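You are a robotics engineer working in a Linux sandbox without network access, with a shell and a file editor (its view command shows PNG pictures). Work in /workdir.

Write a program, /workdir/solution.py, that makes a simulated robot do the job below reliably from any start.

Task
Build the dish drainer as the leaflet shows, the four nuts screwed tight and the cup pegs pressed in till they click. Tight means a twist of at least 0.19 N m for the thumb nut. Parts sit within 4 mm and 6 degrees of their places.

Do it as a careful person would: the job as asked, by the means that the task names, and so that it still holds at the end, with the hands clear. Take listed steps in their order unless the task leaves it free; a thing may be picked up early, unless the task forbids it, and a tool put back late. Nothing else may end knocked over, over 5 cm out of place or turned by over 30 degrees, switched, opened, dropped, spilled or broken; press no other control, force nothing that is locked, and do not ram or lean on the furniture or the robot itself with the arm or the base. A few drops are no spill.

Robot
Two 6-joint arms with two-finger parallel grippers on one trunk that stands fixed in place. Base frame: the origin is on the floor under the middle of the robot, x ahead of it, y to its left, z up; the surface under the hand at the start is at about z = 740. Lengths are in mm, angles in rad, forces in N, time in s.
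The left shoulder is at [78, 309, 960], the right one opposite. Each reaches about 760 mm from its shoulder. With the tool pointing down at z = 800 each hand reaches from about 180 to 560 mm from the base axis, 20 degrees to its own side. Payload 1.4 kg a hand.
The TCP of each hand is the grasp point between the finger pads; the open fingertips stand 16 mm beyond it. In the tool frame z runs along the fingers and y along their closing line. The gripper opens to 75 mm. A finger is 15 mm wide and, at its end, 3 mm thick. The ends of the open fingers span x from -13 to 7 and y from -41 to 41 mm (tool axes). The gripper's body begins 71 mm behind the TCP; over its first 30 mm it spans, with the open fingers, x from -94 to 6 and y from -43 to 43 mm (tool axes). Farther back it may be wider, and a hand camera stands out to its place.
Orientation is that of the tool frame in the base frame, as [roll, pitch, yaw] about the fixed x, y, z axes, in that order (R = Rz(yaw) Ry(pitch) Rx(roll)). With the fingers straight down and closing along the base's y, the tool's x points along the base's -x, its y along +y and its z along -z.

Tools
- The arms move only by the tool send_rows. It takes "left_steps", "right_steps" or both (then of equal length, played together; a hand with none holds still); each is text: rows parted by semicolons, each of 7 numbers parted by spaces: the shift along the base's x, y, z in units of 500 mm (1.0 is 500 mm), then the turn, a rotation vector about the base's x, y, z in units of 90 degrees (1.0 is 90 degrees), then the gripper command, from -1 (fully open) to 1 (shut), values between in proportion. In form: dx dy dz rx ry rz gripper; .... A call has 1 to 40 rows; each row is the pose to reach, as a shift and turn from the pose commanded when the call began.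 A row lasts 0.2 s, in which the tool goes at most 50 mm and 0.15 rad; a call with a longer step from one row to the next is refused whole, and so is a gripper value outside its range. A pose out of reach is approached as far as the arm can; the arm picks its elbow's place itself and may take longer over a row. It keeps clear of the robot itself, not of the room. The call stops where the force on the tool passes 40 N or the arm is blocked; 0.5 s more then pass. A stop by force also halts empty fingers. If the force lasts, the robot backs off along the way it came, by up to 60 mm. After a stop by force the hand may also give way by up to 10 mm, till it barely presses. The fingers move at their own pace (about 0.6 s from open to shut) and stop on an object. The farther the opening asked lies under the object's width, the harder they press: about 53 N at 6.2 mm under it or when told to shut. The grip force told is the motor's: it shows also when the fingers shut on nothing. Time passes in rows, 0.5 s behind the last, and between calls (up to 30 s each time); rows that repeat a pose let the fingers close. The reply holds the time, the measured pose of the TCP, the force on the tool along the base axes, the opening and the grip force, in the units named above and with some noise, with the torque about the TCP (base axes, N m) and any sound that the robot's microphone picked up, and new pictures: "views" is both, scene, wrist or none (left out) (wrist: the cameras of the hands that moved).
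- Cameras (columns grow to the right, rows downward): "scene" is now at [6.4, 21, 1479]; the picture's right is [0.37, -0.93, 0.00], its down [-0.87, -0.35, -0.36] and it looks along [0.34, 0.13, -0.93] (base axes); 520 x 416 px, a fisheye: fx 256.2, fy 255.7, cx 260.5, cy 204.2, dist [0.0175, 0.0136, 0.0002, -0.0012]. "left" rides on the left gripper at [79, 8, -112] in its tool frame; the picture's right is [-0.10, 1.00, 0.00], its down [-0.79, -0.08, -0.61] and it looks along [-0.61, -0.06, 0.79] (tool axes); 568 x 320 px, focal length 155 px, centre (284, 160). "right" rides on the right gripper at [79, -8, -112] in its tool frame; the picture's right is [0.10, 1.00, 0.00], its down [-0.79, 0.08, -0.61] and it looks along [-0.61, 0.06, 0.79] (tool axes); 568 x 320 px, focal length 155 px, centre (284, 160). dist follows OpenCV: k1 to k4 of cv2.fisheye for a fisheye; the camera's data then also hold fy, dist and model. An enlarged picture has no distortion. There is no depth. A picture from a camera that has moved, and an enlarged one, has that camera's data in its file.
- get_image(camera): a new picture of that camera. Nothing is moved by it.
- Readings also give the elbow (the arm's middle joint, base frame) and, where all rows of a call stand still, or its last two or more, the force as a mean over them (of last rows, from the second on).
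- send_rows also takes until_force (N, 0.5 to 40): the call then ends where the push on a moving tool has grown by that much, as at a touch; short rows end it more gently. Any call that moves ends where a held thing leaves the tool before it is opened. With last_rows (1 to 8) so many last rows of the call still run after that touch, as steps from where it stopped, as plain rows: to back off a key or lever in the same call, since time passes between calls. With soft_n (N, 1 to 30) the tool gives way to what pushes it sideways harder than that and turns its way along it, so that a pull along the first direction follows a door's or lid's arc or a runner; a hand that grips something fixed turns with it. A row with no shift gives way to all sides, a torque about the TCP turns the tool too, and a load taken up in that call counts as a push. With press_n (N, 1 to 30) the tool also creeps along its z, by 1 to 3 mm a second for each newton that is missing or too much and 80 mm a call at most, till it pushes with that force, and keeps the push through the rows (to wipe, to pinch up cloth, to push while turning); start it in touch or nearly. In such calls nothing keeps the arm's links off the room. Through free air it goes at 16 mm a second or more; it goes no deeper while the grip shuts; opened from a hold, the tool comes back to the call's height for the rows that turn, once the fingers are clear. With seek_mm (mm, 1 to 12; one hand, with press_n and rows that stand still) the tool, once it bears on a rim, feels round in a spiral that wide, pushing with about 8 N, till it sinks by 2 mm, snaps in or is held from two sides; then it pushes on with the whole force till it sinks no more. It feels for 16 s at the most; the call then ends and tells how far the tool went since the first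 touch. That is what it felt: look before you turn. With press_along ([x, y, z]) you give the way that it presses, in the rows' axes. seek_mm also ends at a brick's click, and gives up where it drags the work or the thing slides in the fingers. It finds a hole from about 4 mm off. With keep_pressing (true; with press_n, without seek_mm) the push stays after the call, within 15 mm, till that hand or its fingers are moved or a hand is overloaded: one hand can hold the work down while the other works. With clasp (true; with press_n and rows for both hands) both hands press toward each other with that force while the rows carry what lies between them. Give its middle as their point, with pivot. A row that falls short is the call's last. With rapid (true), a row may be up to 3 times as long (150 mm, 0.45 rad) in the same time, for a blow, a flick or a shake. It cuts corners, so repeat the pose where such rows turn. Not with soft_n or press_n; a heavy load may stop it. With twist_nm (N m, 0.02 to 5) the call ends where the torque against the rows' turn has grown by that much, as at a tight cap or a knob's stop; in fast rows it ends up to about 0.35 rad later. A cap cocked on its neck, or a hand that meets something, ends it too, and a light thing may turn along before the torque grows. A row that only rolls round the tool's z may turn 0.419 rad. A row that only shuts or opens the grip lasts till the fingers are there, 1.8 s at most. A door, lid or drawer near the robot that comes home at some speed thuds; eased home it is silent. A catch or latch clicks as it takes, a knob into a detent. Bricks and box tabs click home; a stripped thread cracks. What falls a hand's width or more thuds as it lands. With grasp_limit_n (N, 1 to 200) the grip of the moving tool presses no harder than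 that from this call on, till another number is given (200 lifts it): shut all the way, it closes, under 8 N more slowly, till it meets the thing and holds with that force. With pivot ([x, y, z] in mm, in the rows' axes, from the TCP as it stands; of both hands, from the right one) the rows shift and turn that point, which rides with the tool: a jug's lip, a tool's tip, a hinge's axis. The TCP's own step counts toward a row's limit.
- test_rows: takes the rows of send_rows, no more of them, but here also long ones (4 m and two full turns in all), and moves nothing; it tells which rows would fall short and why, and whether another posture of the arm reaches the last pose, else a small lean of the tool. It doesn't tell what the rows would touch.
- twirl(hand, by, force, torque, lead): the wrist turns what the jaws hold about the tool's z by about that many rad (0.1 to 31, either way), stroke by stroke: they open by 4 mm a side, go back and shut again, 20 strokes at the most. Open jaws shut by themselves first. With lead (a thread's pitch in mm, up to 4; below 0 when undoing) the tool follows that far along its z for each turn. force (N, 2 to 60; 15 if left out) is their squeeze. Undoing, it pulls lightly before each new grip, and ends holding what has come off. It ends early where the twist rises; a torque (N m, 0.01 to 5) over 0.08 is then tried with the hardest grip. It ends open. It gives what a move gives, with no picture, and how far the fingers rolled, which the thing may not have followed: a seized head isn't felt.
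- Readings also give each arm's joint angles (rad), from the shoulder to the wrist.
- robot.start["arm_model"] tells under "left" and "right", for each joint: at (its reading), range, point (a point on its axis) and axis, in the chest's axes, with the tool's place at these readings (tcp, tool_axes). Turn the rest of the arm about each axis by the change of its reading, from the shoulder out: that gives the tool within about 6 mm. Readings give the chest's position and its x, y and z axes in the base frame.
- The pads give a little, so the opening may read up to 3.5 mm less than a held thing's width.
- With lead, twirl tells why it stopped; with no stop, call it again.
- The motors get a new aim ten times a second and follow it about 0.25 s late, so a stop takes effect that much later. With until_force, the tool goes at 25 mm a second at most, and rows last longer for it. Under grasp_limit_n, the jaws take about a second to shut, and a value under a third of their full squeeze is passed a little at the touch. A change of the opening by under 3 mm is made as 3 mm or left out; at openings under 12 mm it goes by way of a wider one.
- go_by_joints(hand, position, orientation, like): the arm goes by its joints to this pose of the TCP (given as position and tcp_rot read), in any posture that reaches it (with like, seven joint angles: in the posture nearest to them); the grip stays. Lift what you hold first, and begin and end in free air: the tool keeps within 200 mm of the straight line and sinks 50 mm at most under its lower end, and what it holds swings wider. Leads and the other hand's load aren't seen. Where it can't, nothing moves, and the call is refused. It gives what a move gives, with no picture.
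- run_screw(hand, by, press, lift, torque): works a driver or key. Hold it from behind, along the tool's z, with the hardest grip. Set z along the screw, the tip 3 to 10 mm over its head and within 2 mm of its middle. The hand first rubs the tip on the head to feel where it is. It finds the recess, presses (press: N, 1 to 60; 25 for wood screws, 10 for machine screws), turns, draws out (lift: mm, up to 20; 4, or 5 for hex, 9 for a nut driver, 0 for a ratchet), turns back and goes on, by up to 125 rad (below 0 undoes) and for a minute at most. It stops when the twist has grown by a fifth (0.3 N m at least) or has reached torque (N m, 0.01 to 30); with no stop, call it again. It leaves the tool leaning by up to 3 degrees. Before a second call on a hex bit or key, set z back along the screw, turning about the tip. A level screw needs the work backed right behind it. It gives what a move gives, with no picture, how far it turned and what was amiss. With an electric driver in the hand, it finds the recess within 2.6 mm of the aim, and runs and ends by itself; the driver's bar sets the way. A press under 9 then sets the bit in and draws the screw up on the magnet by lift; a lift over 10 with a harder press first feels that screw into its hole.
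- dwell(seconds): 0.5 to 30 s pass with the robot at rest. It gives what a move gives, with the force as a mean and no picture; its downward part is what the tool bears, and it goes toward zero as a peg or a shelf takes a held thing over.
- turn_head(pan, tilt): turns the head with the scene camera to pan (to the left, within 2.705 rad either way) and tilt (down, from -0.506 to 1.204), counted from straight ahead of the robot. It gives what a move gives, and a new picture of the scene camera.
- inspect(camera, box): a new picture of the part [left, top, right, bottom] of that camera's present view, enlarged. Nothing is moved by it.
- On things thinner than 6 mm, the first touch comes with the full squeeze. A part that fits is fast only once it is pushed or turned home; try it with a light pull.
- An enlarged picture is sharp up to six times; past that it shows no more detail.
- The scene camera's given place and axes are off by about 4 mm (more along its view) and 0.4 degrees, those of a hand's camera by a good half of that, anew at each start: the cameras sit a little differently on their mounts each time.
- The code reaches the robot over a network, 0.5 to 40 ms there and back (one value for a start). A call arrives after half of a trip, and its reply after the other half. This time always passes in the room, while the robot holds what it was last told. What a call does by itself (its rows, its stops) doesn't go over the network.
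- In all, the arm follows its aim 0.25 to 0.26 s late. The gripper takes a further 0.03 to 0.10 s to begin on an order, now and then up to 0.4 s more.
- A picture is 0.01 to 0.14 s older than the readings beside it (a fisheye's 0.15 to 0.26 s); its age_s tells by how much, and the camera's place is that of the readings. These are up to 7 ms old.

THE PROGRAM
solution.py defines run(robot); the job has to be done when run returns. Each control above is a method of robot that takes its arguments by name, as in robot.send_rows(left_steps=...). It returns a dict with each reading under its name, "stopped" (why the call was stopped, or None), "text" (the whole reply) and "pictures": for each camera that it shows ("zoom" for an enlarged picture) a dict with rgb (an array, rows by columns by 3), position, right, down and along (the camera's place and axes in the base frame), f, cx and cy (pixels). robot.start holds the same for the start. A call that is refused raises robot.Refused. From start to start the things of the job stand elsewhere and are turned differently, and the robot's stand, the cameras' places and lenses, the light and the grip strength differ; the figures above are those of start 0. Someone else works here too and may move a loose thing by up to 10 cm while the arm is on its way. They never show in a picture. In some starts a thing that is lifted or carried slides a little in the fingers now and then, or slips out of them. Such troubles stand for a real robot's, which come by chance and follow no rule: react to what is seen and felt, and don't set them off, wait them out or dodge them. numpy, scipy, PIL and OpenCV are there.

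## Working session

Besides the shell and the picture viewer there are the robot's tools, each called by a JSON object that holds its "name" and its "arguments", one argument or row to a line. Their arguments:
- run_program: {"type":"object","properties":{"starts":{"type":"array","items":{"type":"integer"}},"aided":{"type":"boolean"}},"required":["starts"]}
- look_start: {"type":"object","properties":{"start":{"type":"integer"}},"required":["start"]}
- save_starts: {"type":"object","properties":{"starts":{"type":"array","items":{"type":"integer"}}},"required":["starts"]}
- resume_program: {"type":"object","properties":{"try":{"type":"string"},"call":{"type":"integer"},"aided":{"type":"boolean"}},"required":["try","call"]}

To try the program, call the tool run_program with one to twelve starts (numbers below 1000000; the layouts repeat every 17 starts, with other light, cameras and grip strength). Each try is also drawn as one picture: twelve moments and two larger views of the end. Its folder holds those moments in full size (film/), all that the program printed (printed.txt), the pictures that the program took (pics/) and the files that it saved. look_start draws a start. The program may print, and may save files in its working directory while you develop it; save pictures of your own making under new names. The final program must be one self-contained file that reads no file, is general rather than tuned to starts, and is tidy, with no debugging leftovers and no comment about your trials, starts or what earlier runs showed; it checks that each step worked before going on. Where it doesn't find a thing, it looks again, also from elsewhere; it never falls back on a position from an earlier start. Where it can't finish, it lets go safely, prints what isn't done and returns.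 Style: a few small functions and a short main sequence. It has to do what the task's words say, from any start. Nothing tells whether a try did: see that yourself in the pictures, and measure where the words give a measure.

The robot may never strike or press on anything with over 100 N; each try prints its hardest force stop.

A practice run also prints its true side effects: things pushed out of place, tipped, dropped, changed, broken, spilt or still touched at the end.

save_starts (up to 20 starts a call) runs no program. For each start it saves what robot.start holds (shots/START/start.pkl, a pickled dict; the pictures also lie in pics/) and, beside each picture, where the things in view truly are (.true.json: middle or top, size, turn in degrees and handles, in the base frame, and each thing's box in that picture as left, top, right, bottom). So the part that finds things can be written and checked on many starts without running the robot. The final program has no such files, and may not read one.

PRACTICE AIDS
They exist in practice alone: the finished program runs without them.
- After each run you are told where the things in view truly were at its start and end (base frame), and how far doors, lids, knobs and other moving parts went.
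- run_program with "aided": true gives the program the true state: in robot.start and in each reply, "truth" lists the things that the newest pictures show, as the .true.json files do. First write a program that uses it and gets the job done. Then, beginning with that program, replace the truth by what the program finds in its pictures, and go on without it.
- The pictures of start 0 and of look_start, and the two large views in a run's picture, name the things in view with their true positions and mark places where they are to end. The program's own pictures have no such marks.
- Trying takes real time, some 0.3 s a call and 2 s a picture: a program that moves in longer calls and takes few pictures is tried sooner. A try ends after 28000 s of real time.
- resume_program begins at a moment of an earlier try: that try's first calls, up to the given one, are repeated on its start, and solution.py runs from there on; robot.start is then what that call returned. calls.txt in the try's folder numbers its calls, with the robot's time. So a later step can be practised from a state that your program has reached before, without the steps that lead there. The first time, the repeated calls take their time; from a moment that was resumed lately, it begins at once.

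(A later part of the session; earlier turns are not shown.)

View /workdir/v/b.png

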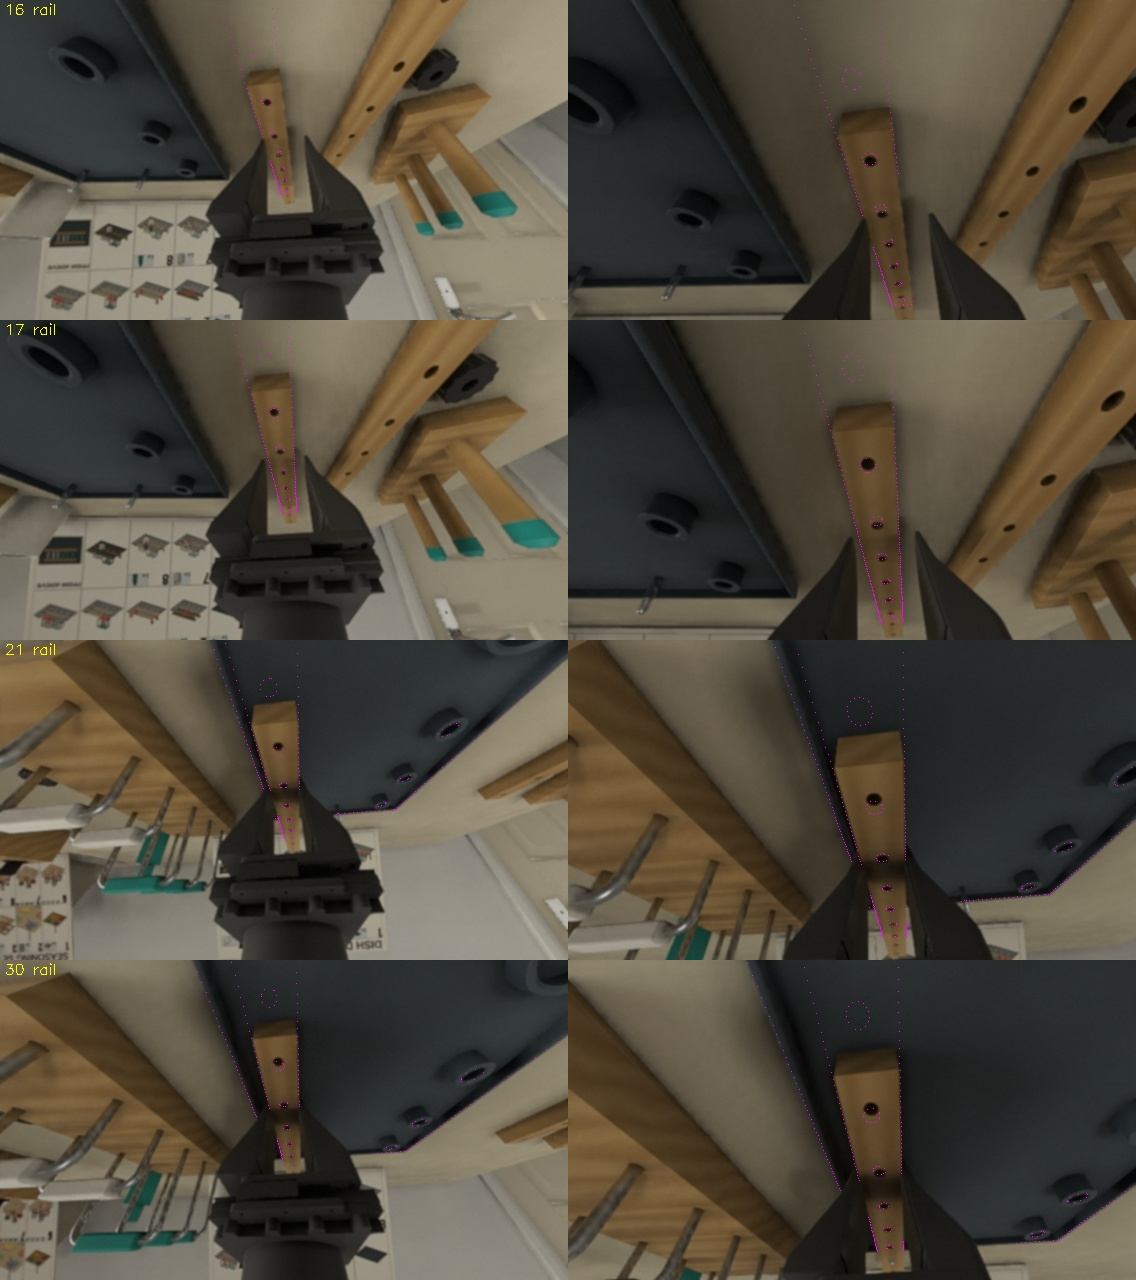

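```bash
cd /workdir && wc -l src/*.py && cat src/a_geom.py src/b_shapes.py src/c_vision.py
```

```text
  157 src/a_geom.py
  151 src/b_shapes.py
  239 src/c_vision.py
  172 src/d_hand.py
  150 src/e_survey.py
  219 src/f_plan.py
  144 src/g_world.py
  311 src/h_skills.py
  110 src/i_main.py
 1653 total
import collections
import functools
import heapq
import itertools
import re

import cv2
import numpy as np
from scipy import ndimage
from scipy.spatial import ConvexHull
from scipy.spatial.transform import Rotation

TABLE_Z = 740.0
UP = np.array([0.0, 0.0, 1.0])
SIDE = {"left": 1, "right": -1}


class Trouble(Exception):
    """A step did not work out."""


# ---------------------------------------------------------------- poses

def frame(position=(0, 0, 0), rotation=None):
    T = np.eye(4)
    T[:3, 3] = position
    if rotation is not None:
        T[:3, :3] = rotation
    return T


def rot(vector):
    return Rotation.from_rotvec(vector).as_matrix()


def rotvec(matrix):
    return Rotation.from_matrix(matrix[:3, :3]).as_rotvec()


def rx(a):
    c, s = np.cos(a), np.sin(a)
    return np.array([[1, 0, 0], [0, c, -s], [0, s, c]])


def ry(a):
    c, s = np.cos(a), np.sin(a)
    return np.array([[c, 0, s], [0, 1, 0], [-s, 0, c]])


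def rz(a):
    c, s = np.cos(a), np.sin(a)
    return np.array([[c, -s, 0], [s, c, 0], [0, 0, 1]])


def inv(T):
    return frame(-T[:3, :3].T @ T[:3, 3], T[:3, :3].T)


def apply(T, points):
    return np.asarray(points, float) @ T[:3, :3].T + T[:3, 3]


def shifted(T, shift):
    return frame(shift) @ T


def raised(T, height):
    return shifted(T, (0, 0, height))


def turned(T, vector, about):
    R = rot(vector)
    return frame(about + R @ (T[:3, 3] - about), R @ T[:3, :3])


def nudged(T, step):
    """T moved by six numbers along and about its own axes."""
    return T @ frame(step[:3], rot(step[3:]))


def gap(A, B):
    """The six numbers that nudge A to B."""
    D = inv(A) @ B
    return np.r_[D[:3, 3], rotvec(D)]


def on_table(x, y, yaw=0.0):
    return frame((x, y, TABLE_Z), rz(yaw))


def yaw_of(T):
    return np.arctan2(T[1, 0], T[0, 0])


def norm(v):
    return np.linalg.norm(v, axis=-1)


def unit(v):
    return v / np.maximum(norm(v), 1e-9)[..., None]


def wrap(a, period=2 * np.pi):
    return (a + period / 2) % period - period / 2


# ---------------------------------------------------------------- arm kinematics

UPPER_ARM, FOREARM, FOREARM_BEND = 264.0, np.hypot(245, 60), np.arctan2(60, 245)
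WRIST_DROP, WRIST_TO_TCP = 74.0, np.array([44.0, 0.0, 166.3])
JOINT_RANGE = np.array([[-2.58, 3.01], [-1.53, 2.05], [0.035, 3.05], [-1.535, 1.535], [0.035, 3.1], [-2.059, 2.059]])
DOWN = np.diag([-1.0, 1.0, -1.0])


def shoulder(hand):
    return np.array([60.0, 300.0 * SIDE[hand], 960.0])


def chain(hand, q):
    """A point on each joint's axis, the axes, and the tool's pose."""
    s, quarter = SIDE[hand], np.pi / 2
    R1 = rz(-s * q[0])
    R2 = R1 @ ry(q[1])
    R3 = R2 @ ry(q[2] - quarter)
    R4 = R3 @ ry(q[3] - quarter)
    R5 = R4 @ rx(s * (q[4] - quarter))
    R6 = R5 @ rz(s * q[5]) @ DOWN
    points = np.cumsum([shoulder(hand), R1[:, 0] * 20, R2[:, 2] * UPPER_ARM, R3 @ (245, 0, 60),
                        -R4[:, 2] * WRIST_DROP, np.zeros(3)], axis=0)
    axes = np.array([-s * UP, R1[:, 1], R1[:, 1], R1[:, 1], s * R4[:, 0], s * R5[:, 2]])
    return points, axes, frame(points[5] + R6 @ WRIST_TO_TCP, R6)


def joints_for(hand, T):
    """The joint angles, elbow up, that give one or many poses of the tool; not numbers where it is too far."""
    s = SIDE[hand]
    x, y, z = np.moveaxis(T[..., :3, 3] - T[..., :3, :3] @ WRIST_TO_TCP - shoulder(hand), -1, 0)
    heading, M = np.arctan2(y, x), T[..., :3, :3] @ DOWN
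    cos, sin = np.cos(heading)[..., None], np.sin(heading)[..., None]
    ahead, aside = cos * M[..., 0, :] + sin * M[..., 1, :], cos * M[..., 1, :] - sin * M[..., 0, :]
    pitch, roll = np.arctan2(ahead[..., 2], M[..., 2, 2]), -np.arcsin(np.clip(aside[..., 2], -1, 1))
    r, z = np.hypot(x, y) - 20 + WRIST_DROP * np.sin(pitch), z + WRIST_DROP * np.cos(pitch)
    c = (r * r + z * z - UPPER_ARM ** 2 - FOREARM ** 2) / (2 * UPPER_ARM * FOREARM)
    bend = np.arccos(np.where(abs(c) < 1, c, np.nan))
    lift = np.arctan2(r, z) - np.arctan2(FOREARM * np.sin(bend), UPPER_ARM + FOREARM * c)
    elbow = bend + FOREARM_BEND
    return np.stack([-s * heading, lift, elbow, pitch - lift - elbow + np.pi, s * roll + np.pi / 2,
                     s * np.arctan2(aside[..., 0], aside[..., 1])], -1)


def strain(q, margin=0.08):
    """A cost for coming near a joint's limit or a straight elbow; infinite beyond them."""
    room, bend = np.minimum(q - JOINT_RANGE[:, 0], JOINT_RANGE[:, 1] - q), q[..., 2] - FOREARM_BEND
    cost = 10 * (np.maximum(0.3 - room, 0) ** 2).sum(-1) + 5 * np.maximum(0.85 - bend, 0) ** 2
    return np.where((room.min(-1) > margin) & (bend > 0.22 + margin), cost, np.inf)


# ---------------------------------------------------------------- shapes of the kit (mm, foot at z = 0)

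COLOURS = {"table": (165, 152, 128), "tray": (60, 68, 77), "wood": (160, 118, 66), "hole": (38, 26, 14),
           "pit": (22, 25, 28), "teal": (30, 135, 122), "white": (180, 176, 172), "steel": (150, 145, 142),
           "black": (30, 30, 30), "robot": (55, 53, 52), "shade": (112, 108, 100)}
PAINT = {name: i for i, name in enumerate(COLOURS)}


class Solid:
    """A convex piece of a part. Its outline is matched in pictures if it is traced."""

    def __init__(self, points, paint, traced=True, bulk=True):
        self.paint, self.traced, self.bulk = PAINT[paint], traced, bulk
        hull = ConvexHull(np.asarray(points, float))
        self.planes, face = np.unique(hull.equations.round(4) + 0.0, axis=0, return_inverse=True)
        face = face.ravel()
        edges = [(*np.delete(hull.simplices[i], k), face[i], face[j]) for i, others in enumerate(hull.neighbors)
                 for k, j in enumerate(others) if i < j and face[i] != face[j]]
        edges = np.array(edges)
        self.ends, self.faces = hull.points[edges[:, :2]], edges[:, 2:]
        self.corners = hull.points[hull.vertices]
        self.centre = (self.corners.min(0) + self.corners.max(0)) / 2
        self.radius = norm(self.corners - self.centre).max()


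def corners(x, y, z):
    return np.array(list(itertools.product(x, y, z)), float)


def lathe(x, y, profile, sides=24):
    """Points of a round body about an upright axis, from (radius, height) pairs."""
    a = np.arange(sides) * 2 * np.pi / sides
    grow = 2 / (1 + np.cos(np.pi / sides))
    return np.vstack([np.c_[x + grow * r * np.cos(a), y + grow * r * np.sin(a), np.full(sides, z)] for r, z in profile])


def spot(x, y, z, radius, paint="hole", traced=True):
    """The mouth of a hole."""
    return Solid(lathe(x, y, [(radius, z - 0.02), (radius, z + 0.02)], 16 if radius < 10 else 36), paint, traced, bulk=False)


def rod(a, b, radius, sides=12):
    a, b = np.array(a, float), np.array(b, float)
    axis = unit(b - a)
    u = unit(np.cross(axis, (1, 0, 0) if abs(axis[0]) < 0.9 else (0, 1, 0)))
    ring = lathe(0, 0, [(radius, 0)], sides) @ np.array([u, np.cross(axis, u), axis])
    return np.vstack([a + ring, b + ring])


def rounded_box(x, y, z, r):
    steps = [(0, 1, 1), (0.3, 0.3, 1)]
    cuts = {p for step in steps for p in itertools.permutations(step)}
    return np.vstack([corners(*[(lo + r * c, hi - r * c) for (lo, hi), c in zip((x, y, z), cut)]) for cut in cuts])


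FLOOR, RIM_TOP, STUD_TOP, SOCKET_TOP, RING_TOP = 8.8, 16.0, 40.3, 24.0, 18.0
RAIL_Y, STUD_X = (78.0, -2.0), 125.0
SOCKETS = [(-110.0, -66.0), (-45.0, -66.0), (20.0, -66.0)]
RING = (100.0, -66.0)
HOOP_X = [-85.0, -51.0, -17.0, 17.0, 51.0, 85.0]
RAIL_HEIGHT, THREAD, HOOP_SPAN = 20.0, 6.2, 80.0
HOLDER_TOP, PEG_HOLDER_TOP = 34.0, 20.0


def base_shape():
    solids = [Solid(corners((-150, 150), (-110, 110), (0, FLOOR)), "tray", False)]
    for s in (-1, 1):
        solids.append(Solid(corners((-150, 150), (s * 106, s * 110), (0, RIM_TOP)), "tray"))
        solids.append(Solid(corners((s * 146, s * 150), (-110, 110), (0, RIM_TOP)), "tray"))
        for y in RAIL_Y:
            solids.append(Solid(lathe(s * STUD_X, y, [(3, FLOOR), (3, 28)], 12), "tray", False))
            solids.append(Solid(lathe(s * STUD_X, y, [(3, 28), (3, STUD_TOP - 1), (2, STUD_TOP)], 16), "steel"))
    for x, y in SOCKETS:
        solids += [Solid(lathe(x, y, [(11, FLOOR), (11, SOCKET_TOP - 1)]), "tray", False), spot(x, y, SOCKET_TOP - 1, 6.3, "pit")]
    return solids + [Solid(lathe(*RING, [(33, FLOOR), (33, RING_TOP)]), "tray", False)]


def rail_shape():
    holes = [spot(x, 0, z, 3.4) for x in [-STUD_X, STUD_X] + HOOP_X for z in (0, RAIL_HEIGHT)]
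    return [Solid(corners((-140, 140), (-12, 12), (0, RAIL_HEIGHT)), "wood")] + holes


def nut_shape():
    return [Solid(lathe(0, 0, [(12.2, 0), (12.7, 0.6), (12.7, 13.4), (12.2, 14)]), "black")]


def hoop_shape(height, paint):
    solids, wire = [Solid(rounded_box((-6, 6), (-27.6, 27.6), (height - 13, height), 2), paint)], height - 6.5
    for s in (-1, 1):
        y = s * HOOP_SPAN / 2
        bend = [(0, y, wire - 10), (0, y - s * 3, wire - 3), (0, y - s * 10, wire), (0, y - s * 13, wire)]
        solids.append(Solid(rod((0, y, 0), bend[0], 2.5), "steel"))
        solids += [Solid(rod(a, b, 2.5, 6), "steel", False) for a, b in zip(bend, bend[1:])]
    return solids


def peg_shape():
    return [Solid(lathe(0, 0, [(6, 0), (6, 14)]), "wood"), Solid(lathe(0, 0, [(8, 14), (8, 85)]), "wood"),
            Solid(lathe(0, 0, [(8.3, 85), (8.3, 95.5), (4.6, 99.3)]), "teal")]


def pot_shape():
    return [Solid(lathe(0, 0, [(28, 0), (28, 80)], 36), "white"), spot(0, 0, 80, 25.5, "shade")]


def divider_shape():
    return [Solid(lathe(0, 0, [(23.4, 0), (23.4, 3.7)], 32), "teal"),
            Solid(corners((-20.6, 20.6), (-1.3, 1.3), (3, 73.5)), "teal"),
            Solid(rounded_box((-10.6, 10.6), (-5.7, 5.7), (73.5, 99), 2), "teal")]


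def hoop_holder_shape():
    holes = [spot(42 * (i - 2.5), s * HOOP_SPAN / 2, HOLDER_TOP, 3.4, traced=False) for i in range(6) for s in (-1, 1)]
    return [Solid(corners((-125, 125), (-55, 55), (0, HOLDER_TOP)), "wood")] + holes


def peg_holder_shape():
    return [Solid(corners((-80, 80), (-30, 30), (0, PEG_HOLDER_TOP)), "wood")]


def finger_shape(s):
    """One finger, in the tool frame, with its pad at y = 0."""
    sections = [((-3.6, 3.2), 1.5, 16), ((-7, 6), 2.5, 14.8), ((-27, 5.3), 7.6, -11), ((-48.5, 6.3), 24.5, -53),
                ((-40, 5), 12, -22), ((-94, 6), 20, -42), ((-94, 6), 24, -58)]
    cuts = [corners(x, (0, s * thick), (z,)) for x, thick, z in sections]
    return [Solid(np.vstack(cuts[:3]), "robot"), Solid(np.vstack(cuts[2:4]), "robot"), Solid(np.vstack(cuts[4:]), "robot", False)]


def palm_shape():
    """The gripper's body, the wrist behind it and the camera on its rod."""
    return [Solid(corners((-94, 6), (-48, 48), (-85, -55)), "robot", False),
            Solid(lathe(-44, 0, [(32, -200), (32, -85)], 12), "robot", False),
            Solid(corners((-44, 80), (-12, 12), (-128, -118)), "robot", False),
            Solid(corners((0, 26), (-22, 22), (-13, 13)) @ ry(0.91).T + (80, 0, -113), "robot", False)]


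def trunk_shape():
    """The plate that carries the arms, and the arms' feet."""
    feet = [Solid(lathe(*shoulder(hand)[:2], [(50, 840), (50, 990)], 12), "robot", False) for hand in SIDE]
    return feet + [Solid(corners((-200, 165), (-450, 450), (785, 840)), "robot", False)]


SHAPES = {"base": base_shape(), "rail": rail_shape(), "nut": nut_shape(), "tall hoop": hoop_shape(121, "teal"),
          "low hoop": hoop_shape(86, "white"), "peg": peg_shape(), "pot": pot_shape(), "divider": divider_shape(),
          "hoop holder": hoop_holder_shape(), "peg holder": peg_holder_shape(),
          "trunk": trunk_shape(),
          "finger+": finger_shape(1), "finger-": finger_shape(-1), "palm": palm_shape()}
ROUND = ("nut", "peg", "pot")
UPRIGHT = np.eye(4)


# ---------------------------------------------------------------- matching the shapes to pictures

class Body:
    """Something with a pose: on its own, or riding on a parent."""

    def __init__(self, kind, local, parent=None):
        self.kind, self.solids = kind, SHAPES.get(kind, [])
        self.local, self.parent = local, parent

    @property
    def pose(self):
        return self.local if self.parent is None else self.parent.pose @ self.local

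    @property
    def place(self):
        return self.pose[:3, 3]

    def put(self, pose, parent=None):
        self.local, self.parent = (pose if parent is None else inv(parent.pose) @ pose), parent

    def rides_on(self, other):
        return self is other or (self.parent is not None and self.parent.rides_on(other))


def camera_pose(picture):
    axes = np.column_stack([picture["right"], picture["down"], picture["along"]])
    return frame(picture["position"], Rotation.from_matrix(axes).as_matrix())


TINT = np.array([[1 / 3, 1 / 3, 1 / 3], [1.5, 0, -1.5], [-1, 2, -1]])


def tint(rgb):
    """Log brightness and two hue measures, weighted so that shadows count for little."""
    return np.log(np.asarray(rgb, np.float32) + 12) @ TINT.T.astype(np.float32)


PAINT_TINT = tint(list(COLOURS.values()))


class View:
    """A pinhole picture and the body that stands for its camera."""

    def __init__(self, picture, camera):
        self.camera, self.rgb = camera, picture["rgb"]
        self.f, self.centre = picture["f"], np.array([picture["cx"], picture["cy"]]) - 0.5
        self.size = np.array(self.rgb.shape[1::-1])
        self.smooth = cv2.GaussianBlur(self.rgb.astype(np.float32), (0, 0), 0.7)

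    def project(self, points):
        p = apply(inv(self.camera.pose), points)
        return self.centre + self.f * p[..., :2] / np.maximum(p[..., 2:], 1e-3), p[..., 2]

    def rays(self, pixels):
        xy = (np.asarray(pixels, float) - self.centre) / self.f
        return unit(np.concatenate([xy, np.ones_like(xy[..., :1])], -1)) @ self.camera.pose[:3, :3].T

    def at_height(self, pixels, z):
        d, o = self.rays(pixels), self.camera.place
        return o + d * (z - o[2]) / d[..., 2:]

    def holds(self, pixels, margin=2):
        return ((pixels > margin) & (pixels < self.size - 1 - margin)).all(-1)

    def sample(self, pixels):
        p = pixels.astype(np.float32)
        return cv2.remap(self.smooth, p[..., 0], p[..., 1], cv2.INTER_LINEAR, borderMode=cv2.BORDER_REPLICATE)


def cast(bodies, origin, rays):
    """Distance and paint of the first thing that each ray meets."""
    depth, paint = np.full(len(rays), 1e5), np.full(len(rays), PAINT["table"])
    for body in bodies:
        T = inv(body.pose)
        o, d = apply(T, origin), rays @ T[:3, :3].T
        for solid in body.solids:
            v = solid.centre - o
            near = np.nonzero(v @ v - (d @ v) ** 2 < solid.radius ** 2)[0]
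            if not len(near):
                continue
            rate = d[near] @ solid.planes[:, :3].T + 1e-12
            t = -(solid.planes[:, :3] @ o + solid.planes[:, 3]) / rate
            enter, leave = np.where(rate < 0, t, -1e9).max(1), np.where(rate > 0, t, 1e9).min(1)
            hit = (enter < leave) & (enter > 0) & (enter < depth[near])
            depth[near[hit]], paint[near[hit]] = enter[hit], solid.paint
    return depth, paint


def outline(body, view, spacing):
    """Points along the outlines of a body's solids, about spacing pixels apart, with the way the outline runs."""
    T = body.pose
    eye = apply(inv(T), view.camera.place)
    ends, paints = [np.zeros((0, 2, 3))], []
    for solid in body.solids:
        if solid.traced:
            front = (solid.planes[:, :3] @ eye + solid.planes[:, 3] > 0)[solid.faces]
            e = solid.ends[front[:, 0] != front[:, 1]]
            wrong_way = np.cross(e[:, 1] - e[:, 0], e[:, 0] - eye) @ (solid.centre - eye) > 0
            e[wrong_way] = e[wrong_way, ::-1]
            ends.append(e)
            paints += [solid.paint] * len(e)
    ends = np.concatenate(ends)
    run = ends[:, 1] - ends[:, 0]
    length = np.cumsum(np.r_[0, norm(run) * view.f / norm(ends.mean(1) - eye) / spacing])
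    marks = np.arange(0.5, length[-1])
    i = np.searchsorted(length, marks) - 1
    points = ends[i, 0] + run[i] * ((marks - length[i]) / np.diff(length)[i])[:, None]
    return apply(T, points), unit(run[i]) @ T[:3, :3].T, np.array(paints, int)[i]


class Edges:
    """The stretches of a body's outline that a view should show, and the change of colour across each."""

    def __init__(self, body, view, scene, spacing=4.0):
        self.body, self.view = body, view
        points, run, paint = outline(body, view, spacing)
        pixels, depth = view.project(points)
        keep = (depth > 20) & view.holds(pixels)
        points, run, paint, pixels = points[keep], run[keep], paint[keep], pixels[keep]
        across = unit(view.project(points + 0.2 * run)[0] - pixels)[:, ::-1] * (1, -1)
        eye = view.camera.place
        depth, seen = cast(scene, eye, view.rays(np.vstack([pixels + k * across for k in (-0.5, 0.5, 2.5)])))
        depth, seen, distance = depth.reshape(3, -1), seen.reshape(3, -1), norm(points - eye)
        keep = ((seen[0] == paint) & (seen[1] != paint) & (seen[1] == seen[2]) & (depth[0] > distance - 12)
                & (depth[1] > distance - 2.5 * distance / view.f - 1))
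        change = PAINT_TINT[seen[1]] - PAINT_TINT[paint]
        keep &= norm(change) > 0.3
        self.points, self.across, self.change = apply(inv(body.pose), points[keep]), across[keep], change[keep]
        self.per_mm = view.f / distance[keep]

    def pixels(self):
        return self.view.project(apply(self.body.pose, self.points))[0]

    def responses(self, reach):
        """How well the picture shows the expected change of colour, at offsets across the outline."""
        offsets = np.arange(-reach - 2, reach + 2.5)
        self.start = self.pixels()
        self.colours = self.view.sample(self.start[:, None] + offsets[:, None] * self.across[:, None])
        tints = tint(self.colours)
        step = tints[:, 2:] - tints[:, :-2]
        along = np.einsum("nkc,nc->nk", step, unit(self.change))
        return along * np.clip(along / (norm(step) + 1e-3), 0, 1) / norm(self.change)[:, None]

    def match(self, reach):
        """Finds the picture's edge near each point, to a fraction of a pixel."""
        if not len(self.points):
            self.found, self.good = np.zeros((0, 2)), np.zeros(0, bool)
            return
        response = self.responses(reach)
        inner, rows = response[:, 1:-1], np.arange(len(response))
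        peak = (inner >= response[:, :-2]) & (inner >= response[:, 2:])
        score = np.where(peak, np.minimum(inner, 0.5), 0) / (1 + (np.arange(-reach, reach + 1) / (reach + 1)) ** 2)
        k = score.argmax(1)
        near = self.colours[rows[:, None], k[:, None] + np.arange(5)]
        rise = np.maximum(np.einsum("nkc,nc->nk", np.diff(near, axis=1), unit(near[:, 4] - near[:, 0])), 0) ** 2
        offset = k - reach + rise @ np.arange(-1.5, 2) / (rise.sum(1) + 1e-6)
        self.found, self.good = self.start + offset[:, None] * self.across, score[rows, k] > 0.1

    def misses(self):
        return ((self.found - self.pixels()) * self.across).sum(1)

    def slopes(self, body):
        """How the points move across the outline, in pixels, when a body is nudged."""
        sign = self.body.rides_on(body) - self.view.camera.rides_on(body)
        if not sign:
            return np.zeros((len(self.points), 6))
        world, C, B = apply(self.body.pose, self.points), self.view.camera.pose, body.pose
        p = apply(inv(C), world)
        push = np.c_[self.across, -(self.across * p[:, :2]).sum(1) / p[:, 2]] * (self.view.f / p[:, 2:])
        push = sign * push @ C[:3, :3].T @ B[:3, :3]
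        return np.c_[push, np.cross(apply(inv(B), world), push)]


def best_nudge(view, traced, body, steps, scene, blur=1.5, spacing=4.0):
    """Moves a body by that one of the steps which lays the outlines best on the view's edges. Returns its score."""
    edges = [Edges(b, view, scene, spacing) for b in traced]
    count = sum(len(e.points) for e in edges)
    if count < 6:
        return 0.0
    tints = cv2.GaussianBlur(tint(view.rgb), (0, 0), blur)
    slope = np.concatenate(np.gradient(tints, axis=(1, 0)), axis=2) * 2.5 * blur
    steps = np.asarray(steps, float)
    moves = np.tile(np.eye(4), (len(steps), 1, 1))
    moves[:, :3, :3], moves[:, :3, 3] = rot(steps[:, 3:]), steps[:, :3]
    moves = body.pose @ moves @ inv(body.pose)
    to_camera = inv(view.camera.pose) @ (np.linalg.inv(moves) if view.camera.rides_on(body) else moves)
    score = np.zeros(len(steps))
    for e in edges:
        points = apply(e.body.pose, e.points)
        p = points @ to_camera[:, :3, :3].transpose(0, 2, 1) + to_camera[:, None, :3, 3]
        pixels = view.centre + view.f * p[..., :2] / np.maximum(p[..., 2:], 1)
        u, v = np.moveaxis(np.clip(pixels.round(), 0, view.size - 1).astype(int), -1, 0)
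        want = (e.across[:, :, None] * e.change[:, None] / norm(e.change)[:, None, None] ** 2).reshape(-1, 6)
        score += (np.clip(np.einsum("snk,nk->sn", slope[v, u], want), -0.2, 0.6) * view.holds(pixels)).sum(1)
    score *= 1 - 0.04 * norm(steps / (abs(steps).max(0) + 1e-9))
    body.local = nudged(body.local, steps[score.argmax()])
    return score.max() / count / 0.6


def lattice(*spans):
    """Steps on a grid: for each of the six numbers (reach, count), or 0."""
    return np.array(list(itertools.product(*[np.linspace(-s[0], s[0], s[1]) if s else [0.0] for s in spans])))


def loose(body, *spreads):
    """Says how far (mm and rad, in its own axes) a body may lie from where it is now believed to be."""
    return body, body.local, np.ravel(spreads)


def fit(views, traced, slack, scene, reaches=(6, 3, 2), spacing=4.0):
    """Moves the loose bodies in slack till the outlines of the traced bodies lie on the edges in the views.
    Each outline may also be a little too wide or narrow. Returns the share of each that was found,
    and how firmly the pictures fix the first loose body."""
    free, believed, spreads = zip(*slack)
    stiffness = 1 / np.maximum(np.concatenate([*spreads, [0.25] * len(traced)]), 1e-6) ** 2
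    for reach in reaches:
        edges = [Edges(body, view, scene, spacing) for view in views for body in traced]
        spans = [round(reach * np.sqrt(max(e.per_mm.sum() / (len(e.points) + 1), 1))) for e in edges]
        for e, span in zip(edges, spans):
            e.match(span)
        spans = np.repeat(spans, [len(e.points) for e in edges])
        good = np.concatenate([e.good for e in edges])
        rough = np.concatenate([0.5 + 0.15 * e.per_mm for e in edges])
        for width in np.maximum(spans * np.array([[0.6], [0.4], [0.25], [0.15]]), rough):
            miss = np.concatenate([e.misses() for e in edges])
            J = np.vstack([np.column_stack([e.slopes(b) for b in free] + [e.per_mm * (e.body is b) for b in traced])
                           for e in edges])
            weighted = J.T * (good * 0.12 / rough ** 2 / (1 + (miss / width) ** 2) ** 2)
            pull = np.concatenate([gap(body.local, T) for body, T in zip(free, believed)] + [np.zeros(len(traced))])
            step = np.linalg.solve(weighted @ J + np.diag(stiffness), weighted @ miss + stiffness * pull)
            for body, part in zip(free, step[:-len(traced)].reshape(-1, 6)):
                body.local = nudged(body.local, part)
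    share = {}
    for body in traced:
        hits = np.concatenate([e.good & (abs(e.misses()) < 1 + 0.5 * e.per_mm) for e in edges if e.body is body])
        share[body] = hits.sum() / max(len(hits), 8)
    return share, (weighted @ J)[:6, :6]
```

```bash
cd /workdir && cat src/d_hand.py src/e_survey.py
```

```text
# ---------------------------------------------------------------- one arm with its gripper and camera

FULL_OPENING, THINNEST = 75.0, 8.0
TOOL_TO_WRIST = frame(-WRIST_TO_TCP)
PAD = np.array([-1.5, 0, 9])
PLAY = np.array([1.0, 1.0, 1.0, 0.009, 0.009, 0.009])
JOINT_STIFFNESS = np.array([400e3, 400e3, 400e3, 10e3, 10e3, 10e3])
UNKNOWN_ARM = np.array([7.0, 7.0, 7.0, 0.06, 0.06, 0.05])


def tool_pose(point, heading=0.0, tilt=0.0):
    """Fingers down at a point, the camera looking toward the heading, the tips leaning that way by the tilt."""
    return frame(point, rz(heading) @ ry(-tilt) @ DOWN)


def eased(count):
    u = np.arange(1, count + 1) / count
    return 0.3 * u + 0.7 * (u - np.sin(2 * np.pi * u) / (2 * np.pi))


class Hand:
    """Poses given to its methods are true ones; the joints' zero errors and play lie between them and the readings."""

    def __init__(self, robot, name):
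        self.robot, self.name = robot, name
        self.zero, self.shift, self.play = np.zeros(6), np.zeros(3), np.eye(4)
        self.sightings, self.errand = [], None
        self.wrist = Body("wrist", np.eye(4))
        self.tool = Body("palm", inv(TOOL_TO_WRIST), self.wrist)
        self.fingers = [Body(kind, np.eye(4), self.tool) for kind in ("finger+", "finger-")]
        self.pinch = Body("pinch", frame(PAD), self.tool)
        self.bodies, self.held, self.grip, self.snapped = [self.tool] + self.fingers, None, -1.0, False
        self.note(robot.start)
        self.aim = self.read
        self.camera = Body("camera", inv(self.read) @ camera_pose(robot.start["pictures"][name]), self.tool)

    def note(self, reply):
        """Takes in the readings of a reply."""
        self.reply, key = reply, self.name + "_"
        self.snapped |= bool(re.search("heard:.*(snap|click)", reply["text"]))
        self.read = frame(reply[key + "position"], Rotation.from_euler("xyz", reply[key + "tcp_rot"]).as_matrix())
        self.opening, self.force = reply[key + "opening"], np.array(reply[key + "contact_force"])
        self.joints = self.joints_near(self.read, np.delete(reply[key + "joint angles"], 2))
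        self.wrist.local = self.true_pose(self.joints) @ self.play @ TOOL_TO_WRIST
        for finger, s in zip(self.fingers, (1, -1)):
            finger.local = frame((0, s * max(self.opening, 0) / 2, 0))
        return reply

    def joints_near(self, T, otherwise):
        q = joints_for(self.name, T)
        return q if abs(q - otherwise).max() < 0.05 else otherwise

    def true_pose(self, joints):
        return shifted(chain(self.name, joints + self.zero)[2], self.shift)

    def joints_to(self, T):
        return joints_for(self.name, shifted(T, -self.shift)) - self.zero

    def reading_at(self, T):
        """What the arm would read with the tool truly at T."""
        q = self.joints_to(T @ inv(self.play))
        if np.isnan(q).any():
            raise Trouble(f"the {self.name} hand cannot reach {T[:3, 3].round()}")
        return chain(self.name, q)[2]

    @property
    def pose(self):
        return self.tool.pose

    def send(self, aims, **options):
        for i in range(0, len(aims), 40):
            rows = [np.r_[(T[:3, 3] - self.aim[:3, 3]) / 500, rotvec(T @ inv(self.aim)) / (np.pi / 2), self.grip]
                    for T in aims[i:i + 40]]
            text = ";".join(" ".join(f"{v:.6f}" for v in row) for row in rows)
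            try:
                reply = self.note(self.robot.send_rows(**{self.name + "_steps": text}, **options))
            except self.robot.Refused as refusal:
                raise Trouble(f"a move was refused: {refusal}")
            self.aim = self.read if reply["stopped"] else aims[i:i + 40][-1]
            if self.held and self.opening < THINNEST:
                raise Trouble(f"the {self.held.kind} is not in the {self.name} hand")
            if reply["stopped"]:
                break
        return reply

    def glide(self, at, pace, hold=1, **options):
        """Follows the aims at(u), u from 0 to 1, at no more than pace mm a row."""
        marks = [at(u) for u in np.linspace(0, 1, 9)]
        steps = np.array([gap(A, B) for A, B in zip(marks, marks[1:])])
        count = int(8 * 1.7 * max(norm(steps[:, :3]).max() / pace, norm(steps[:, 3:]).max() / min(0.12, pace / 200))) + 1
        return self.send([at(u) for u in eased(count)] + [marks[-1]] * hold, **options)

    def swing(self, route, pace=40):
        """Goes through a list of joint postures."""
        self.play = np.eye(4)
        for goal in route:
            start = self.joints_near(self.aim, self.joints)
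            reply = self.glide(lambda u: chain(self.name, start + u * (goal - start))[2], pace, hold=0)
            if reply["stopped"]:
                raise Trouble(f"the {self.name} arm was stopped: {reply['stopped']}")

    def slide(self, aim, pace=20, **options):
        """Moves the aim in a straight line."""
        start, step = self.aim, gap(self.aim, aim)
        return self.glide(lambda u: nudged(start, u * step), pace, **options)

    def go(self, T, pace=20, **options):
        return self.slide(self.reading_at(T), pace, **options)

    def settle(self, T, point=None, within=0.3, tries=4):
        """Goes to T and takes out what the joints' friction leaves, till a point that rides with the tool is in place."""
        goal = self.reading_at(T)
        point = np.zeros(3) if point is None else apply(inv(T), point)
        self.slide(goal if norm(goal[:3, 3] - self.read[:3, 3]) > 3 else self.aim @ inv(self.read) @ goal, 10)
        for _ in range(tries):
            miss = apply(goal, point) - apply(self.read, point)
            if norm(miss * (1, 1, 0.5)) < within:
                break
            self.send([shifted(self.aim, 0.8 * miss)])

    def push(self, force):
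        """Bends the soft joints so that the pads push with that force, and with no other."""
        points, axes, T = chain(self.name, self.joints)
        torques = np.cross(axes, apply(T, PAD) - points) @ force
        return self.slide(chain(self.name, self.joints + torques / JOINT_STIFFNESS)[2], 6, hold=2)

    def set_opening(self, width, **options):
        self.grip = float(np.clip(1 - 2 * width / FULL_OPENING, -1, 1))
        return self.send([self.aim] * 2, **options)

    def view(self):
        reply = self.send([self.aim], views="wrist")
        return View(reply["pictures"][self.name], self.camera)

    def keep_play(self):
        """Keeps what a picture has shown about the tool's pose for the next small moves."""
        self.play = inv(self.true_pose(self.joints)) @ self.pose

    def learn(self, information):
        """Refits the joints' zero errors with one more sighting: the tool's pose now, known to that information."""
        noise = np.linalg.inv(information + 1e-6 * np.eye(6)) + np.diag(PLAY ** 2)
        self.sightings.append((self.joints, self.wrist.pose, np.linalg.inv(noise)))
        prior = np.diag(1 / np.array([0.02, 0.02, 0.02, 0.06, 0.04, 0.04, 4, 4, 1.5]) ** 2)
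        for _ in range(3):
            H, g = prior.copy(), -prior @ np.r_[self.zero, self.shift]
            for q, seen, weight in self.sightings:
                points, axes, T = chain(self.name, q + self.zero)
                W = shifted(T, self.shift) @ TOOL_TO_WRIST
                R = W[:3, :3]
                J = np.block([[R.T @ np.cross(axes, points[5] - points).T, R.T], [R.T @ axes.T, np.zeros((3, 3))]])
                miss = gap(W, seen)
                weight = weight / (1 + miss @ weight @ miss / 30)
                H, g = H + J.T @ weight @ J, g + J.T @ weight @ miss
            step = np.linalg.solve(H, g)
            self.zero, self.shift = self.zero + step[:6], self.shift + step[6:]
        self.play = np.eye(4)
        self.note(self.reply)


def enlarge(robot, name, view, points, margin=6.0):
    """An enlarged view around some points; None if they lie outside the view."""
    pixels, depth = view.project(np.reshape(points, (-1, 3)))
    pixels = pixels[(depth > 20) & view.holds(pixels, 0)]
    if not len(pixels):
        return None
    low, high = pixels.min(0) - margin, pixels.max(0) + margin
    half = view.size / 2 * np.clip(((high - low) / view.size).max(), 1 / 6, 1)
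    middle = np.clip((low + high) / 2, half, view.size - half)
    box = [int(v) for v in np.r_[middle - half, middle + half]]
    return View(robot.inspect(camera=name, box=box)["pictures"]["zoom"], view.camera)


# ---------------------------------------------------------------- finding things on the table

CELL, MAP_CORNER, MAP_SIZE = 2.0, np.array([1000.0, 750.0]), (450, 750)
MAP = np.dstack([*(MAP_CORNER[:, None, None] - CELL * np.indices(MAP_SIZE)), np.full(MAP_SIZE, TABLE_Z)])


def blur(image, mm):
    return cv2.GaussianBlur(image.astype(np.float32), (0, 0), mm / CELL)


def top_view(views):
    """Views from one eye, merged into one that looks straight down and evenly lit. Its pixels are the map's cells."""
    rgb, best = np.zeros(MAP.shape, np.float32), np.zeros(MAP_SIZE)
    for view in views:
        pixels, depth = view.project(MAP)
        inside = np.minimum(pixels, view.size - 1 - pixels).min(-1) * (depth > 0)
        better = inside > best
        rgb[better], best[better] = view.sample(pixels)[better], inside[better]
    tints = tint(rgb)
    tints -= np.median(tints[(best > 0) & (abs(MAP[..., :2] - (520, 0)) < (190, 450)).all(-1)], axis=0)
    plain = (norm(tints[..., 1:]) < 0.2) & (tints[..., 0] > -0.6) & (best > 0)
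    tints -= blur(tints * plain[..., None], 60) / (blur(plain, 60)[..., None] + 0.02)
    tints[best == 0] = 0
    rgb = np.exp((tints + PAINT_TINT[PAINT["table"]]) @ np.linalg.inv(TINT).T) - 12
    eye = views[0].camera.place
    cy, cx = (MAP_CORNER - eye[:2]) / CELL + 0.5
    camera = Body("camera", frame(eye, [[0, -1, 0], [-1, 0, 0], [0, 0, -1]]))
    return View({"rgb": rgb.clip(0, 255).astype(np.uint8), "f": (eye[2] - TABLE_Z) / CELL, "cx": cx, "cy": cy}, camera)


def paint_masks(top):
    bright, warm, green = np.moveaxis(tint(top.rgb) - PAINT_TINT[PAINT["table"]], -1, 0)
    grey = (abs(warm + 0.15) < 0.3) & (abs(green) < 0.25)
    ridge, dent = [cv2.morphologyEx(bright, kind, np.ones((9, 9), np.uint8)) for kind in (cv2.MORPH_TOPHAT, cv2.MORPH_BLACKHAT)]
    masks = {"teal": (warm < -0.8) & (green > 0.4), "wood": warm > 0.3,
             "tray": (warm < -0.3) & (green < 0.3) & (bright < -0.2), "black": grey & (bright < -0.7),
             "white": grey & (ridge > 0.1) & (bright > -0.1), "shade": grey & (bright < -0.1),
             "pit": (bright < -0.7) & (dent > 0.15), "table": (abs(warm) < 0.2) & (abs(green) < 0.2) & (bright > -0.7)}
    return {PAINT[name]: mask for name, mask in masks.items()}


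def cells_of(points):
    cells = np.clip((MAP_CORNER - points[..., :2]) / CELL + 0.5, 0, np.array(MAP_SIZE) - 1).astype(int)
    return cells[..., 0], cells[..., 1]


def fill(image, pixels, value):
    cv2.fillConvexPoly(image, cv2.convexHull((pixels.clip(-3000, 3000) * 16).astype(np.int32)), value, shift=4)


def distance_to(mask):
    return cv2.distanceTransform((~mask).astype(np.uint8), cv2.DIST_L2, 5).clip(0, 1e4) * CELL


def covered(top, bodies):
    """The pixels behind some bodies."""
    mask = np.zeros(MAP_SIZE, np.uint8)
    for body in bodies:
        for solid in body.solids:
            pixels, depth = top.project(apply(body.pose, solid.corners))
            if depth.min() > 1:
                fill(mask, pixels, 1)
    return mask > 0


def extent(bodies):
    return np.vstack([apply(body.pose, solid.corners) for body in bodies for solid in body.solids])


def probes(family, paints):
    """Groups of points of one paint that the bodies show from above; last, points of the table around them."""
    points = extent(family)
    x, y = np.linspace(points.min(0) - 14, points.max(0) + 14, 90).T[:2]
    eye = np.array([x.mean(), y.mean(), 20000])
    rays = unit(corners(x, y, [TABLE_Z]) - eye)
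    depth, paint = cast(family, eye, rays)
    hits = eye + rays * np.minimum(depth, eye[2] - TABLE_Z)[:, None]
    clear = ndimage.distance_transform_edt((depth > 9e4).reshape(90, 90), (x[1] - x[0], y[1] - y[0])).ravel()
    wanted = (clear == 0) | (abs(clear - 12) < 4)
    groups = [(p, hits[wanted & (paint == p) & ((hits[:, 2] > TABLE_Z + 60) == high)]) for p in paints for high in (True, False)]
    return [(p, np.random.default_rng(0).permutation(points)[:32]) for p, points in groups if len(points)]


def paint_score(top, masks, groups, turn, shifts):
    """How well the probes lie on pixels of their paints, once turned and then shifted in each of some ways."""
    eye, shares = top.camera.place, []
    for paint, points in groups:
        points = points @ turn.T - eye
        cells = cells_of(eye[:2] + (shifts[:, None, :2] + points[:, :2]) * (TABLE_Z - eye[2]) / points[:, 2:])
        shares.append(masks[paint][cells].mean(1))
    return np.mean(shares[:-1], 0) * (0.4 + 0.6 * shares[-1])


def likely_moves(top, masks, groups, count):
    """The moves over the table that lay the probes best on their paints."""
    paint, points = groups[0]
    anchor, middle = points[norm(points - points.mean(0)).argmin()], groups[-1][1].mean(0)
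    places = top.at_height(np.random.default_rng(0).permutation(np.argwhere(masks[paint] == 1))[:2500, ::-1], anchor[2])
    turns = [rz(yaw) for yaw in np.radians(np.arange(0, 360, 5))]
    score = np.array([paint_score(top, masks, groups, R, places - R @ anchor) for R in turns])
    middles, moves = np.array([places + R @ (middle - anchor) for R in turns]), []
    score[(np.minimum(*[norm(middles - shoulder(hand)) for hand in SIDE]) > 850) | (abs(middles[..., 1]) > 660)] = 0
    while len(moves) < count and score.max(initial=0) > 0.3:
        i, j = np.unravel_index(score.argmax(), score.shape)
        moves.append(frame(places[j] - turns[i] @ anchor, turns[i]))
        score[norm(middles - middles[i, j]) < 20] = 0
    return moves


def sliding(body, mm, rad):
    """The slack of a body that lies on the table."""
    level = abs(body.pose[2, :3])
    return loose(body, mm * (1 - level), rad * level * (body.kind not in ROUND))


def find(top, body, family, known, anywhere):
    """Looks for a body, with all that rides on it, where the known bodies leave room: anywhere, or only where
    it was. Returns how well it fits."""
    hidden = distance_to(covered(top, known)) < 3
    masks = {paint: np.where(hidden, 0.6, mask) for paint, mask in paint_masks(top).items()}
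    trials, scene = [(0.0, body.local)], known + family
    start = body.local = on_table(0, 0) @ UPRIGHT if anywhere else body.local
    groups = probes(family, masks)
    yaws = {"base": (0, 180), "divider": (0, 36, 72, 108, 144)}.get(body.kind, (0,))
    for move, yaw in itertools.product(likely_moves(top, masks, groups, 6), yaws) if anywhere else [(np.eye(4), 0)]:
        body.local = move @ start @ frame(rotation=rz(np.radians(yaw)))
        turn = 0 if body.kind in ROUND else (0.06, 7)
        best_nudge(top, family, body, lattice((12, 9), (12, 9), 0, 0, 0, turn), scene, spacing=3)
        share, _ = fit([top], family, [sliding(body, 8, 0.3)], scene, (3, 2, 2), 2)
        done = body.local @ inv(start)
        score = paint_score(top, masks, groups, done[:3, :3], done[None, :3, 3])[0]
        trials.append((score * np.mean(list(share.values())), body.local))
    quality, body.local = max(trials, key=lambda trial: trial[0])
    return quality


def clutter_heights(top, known, front):
    """How high something unknown may stand on each cell, given what the known bodies leave unexplained."""
    masks, bright = paint_masks(top), tint(top.rgb)[..., 0]
    busy = (abs(bright - blur(bright, 4)) > 0.1) | masks[PAINT["wood"]] | masks[PAINT["teal"]]
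    busy &= (distance_to(covered(top, known)) > 14) & (MAP[..., 0] > front)
    solid = distance_to(distance_to(busy) > 45) > 45
    solid = (distance_to(distance_to(~solid) > 14) < 16) | (MAP[..., 0] > 900)
    heights, standing = np.full(MAP_SIZE, TABLE_Z, np.float32), solid.copy()
    for height in range(10, 290, 10):
        heights[standing] = TABLE_Z + height + 10
        standing &= solid[cells_of(top.at_height(top.project(MAP + height * UP)[0], TABLE_Z))]
    return heights
```

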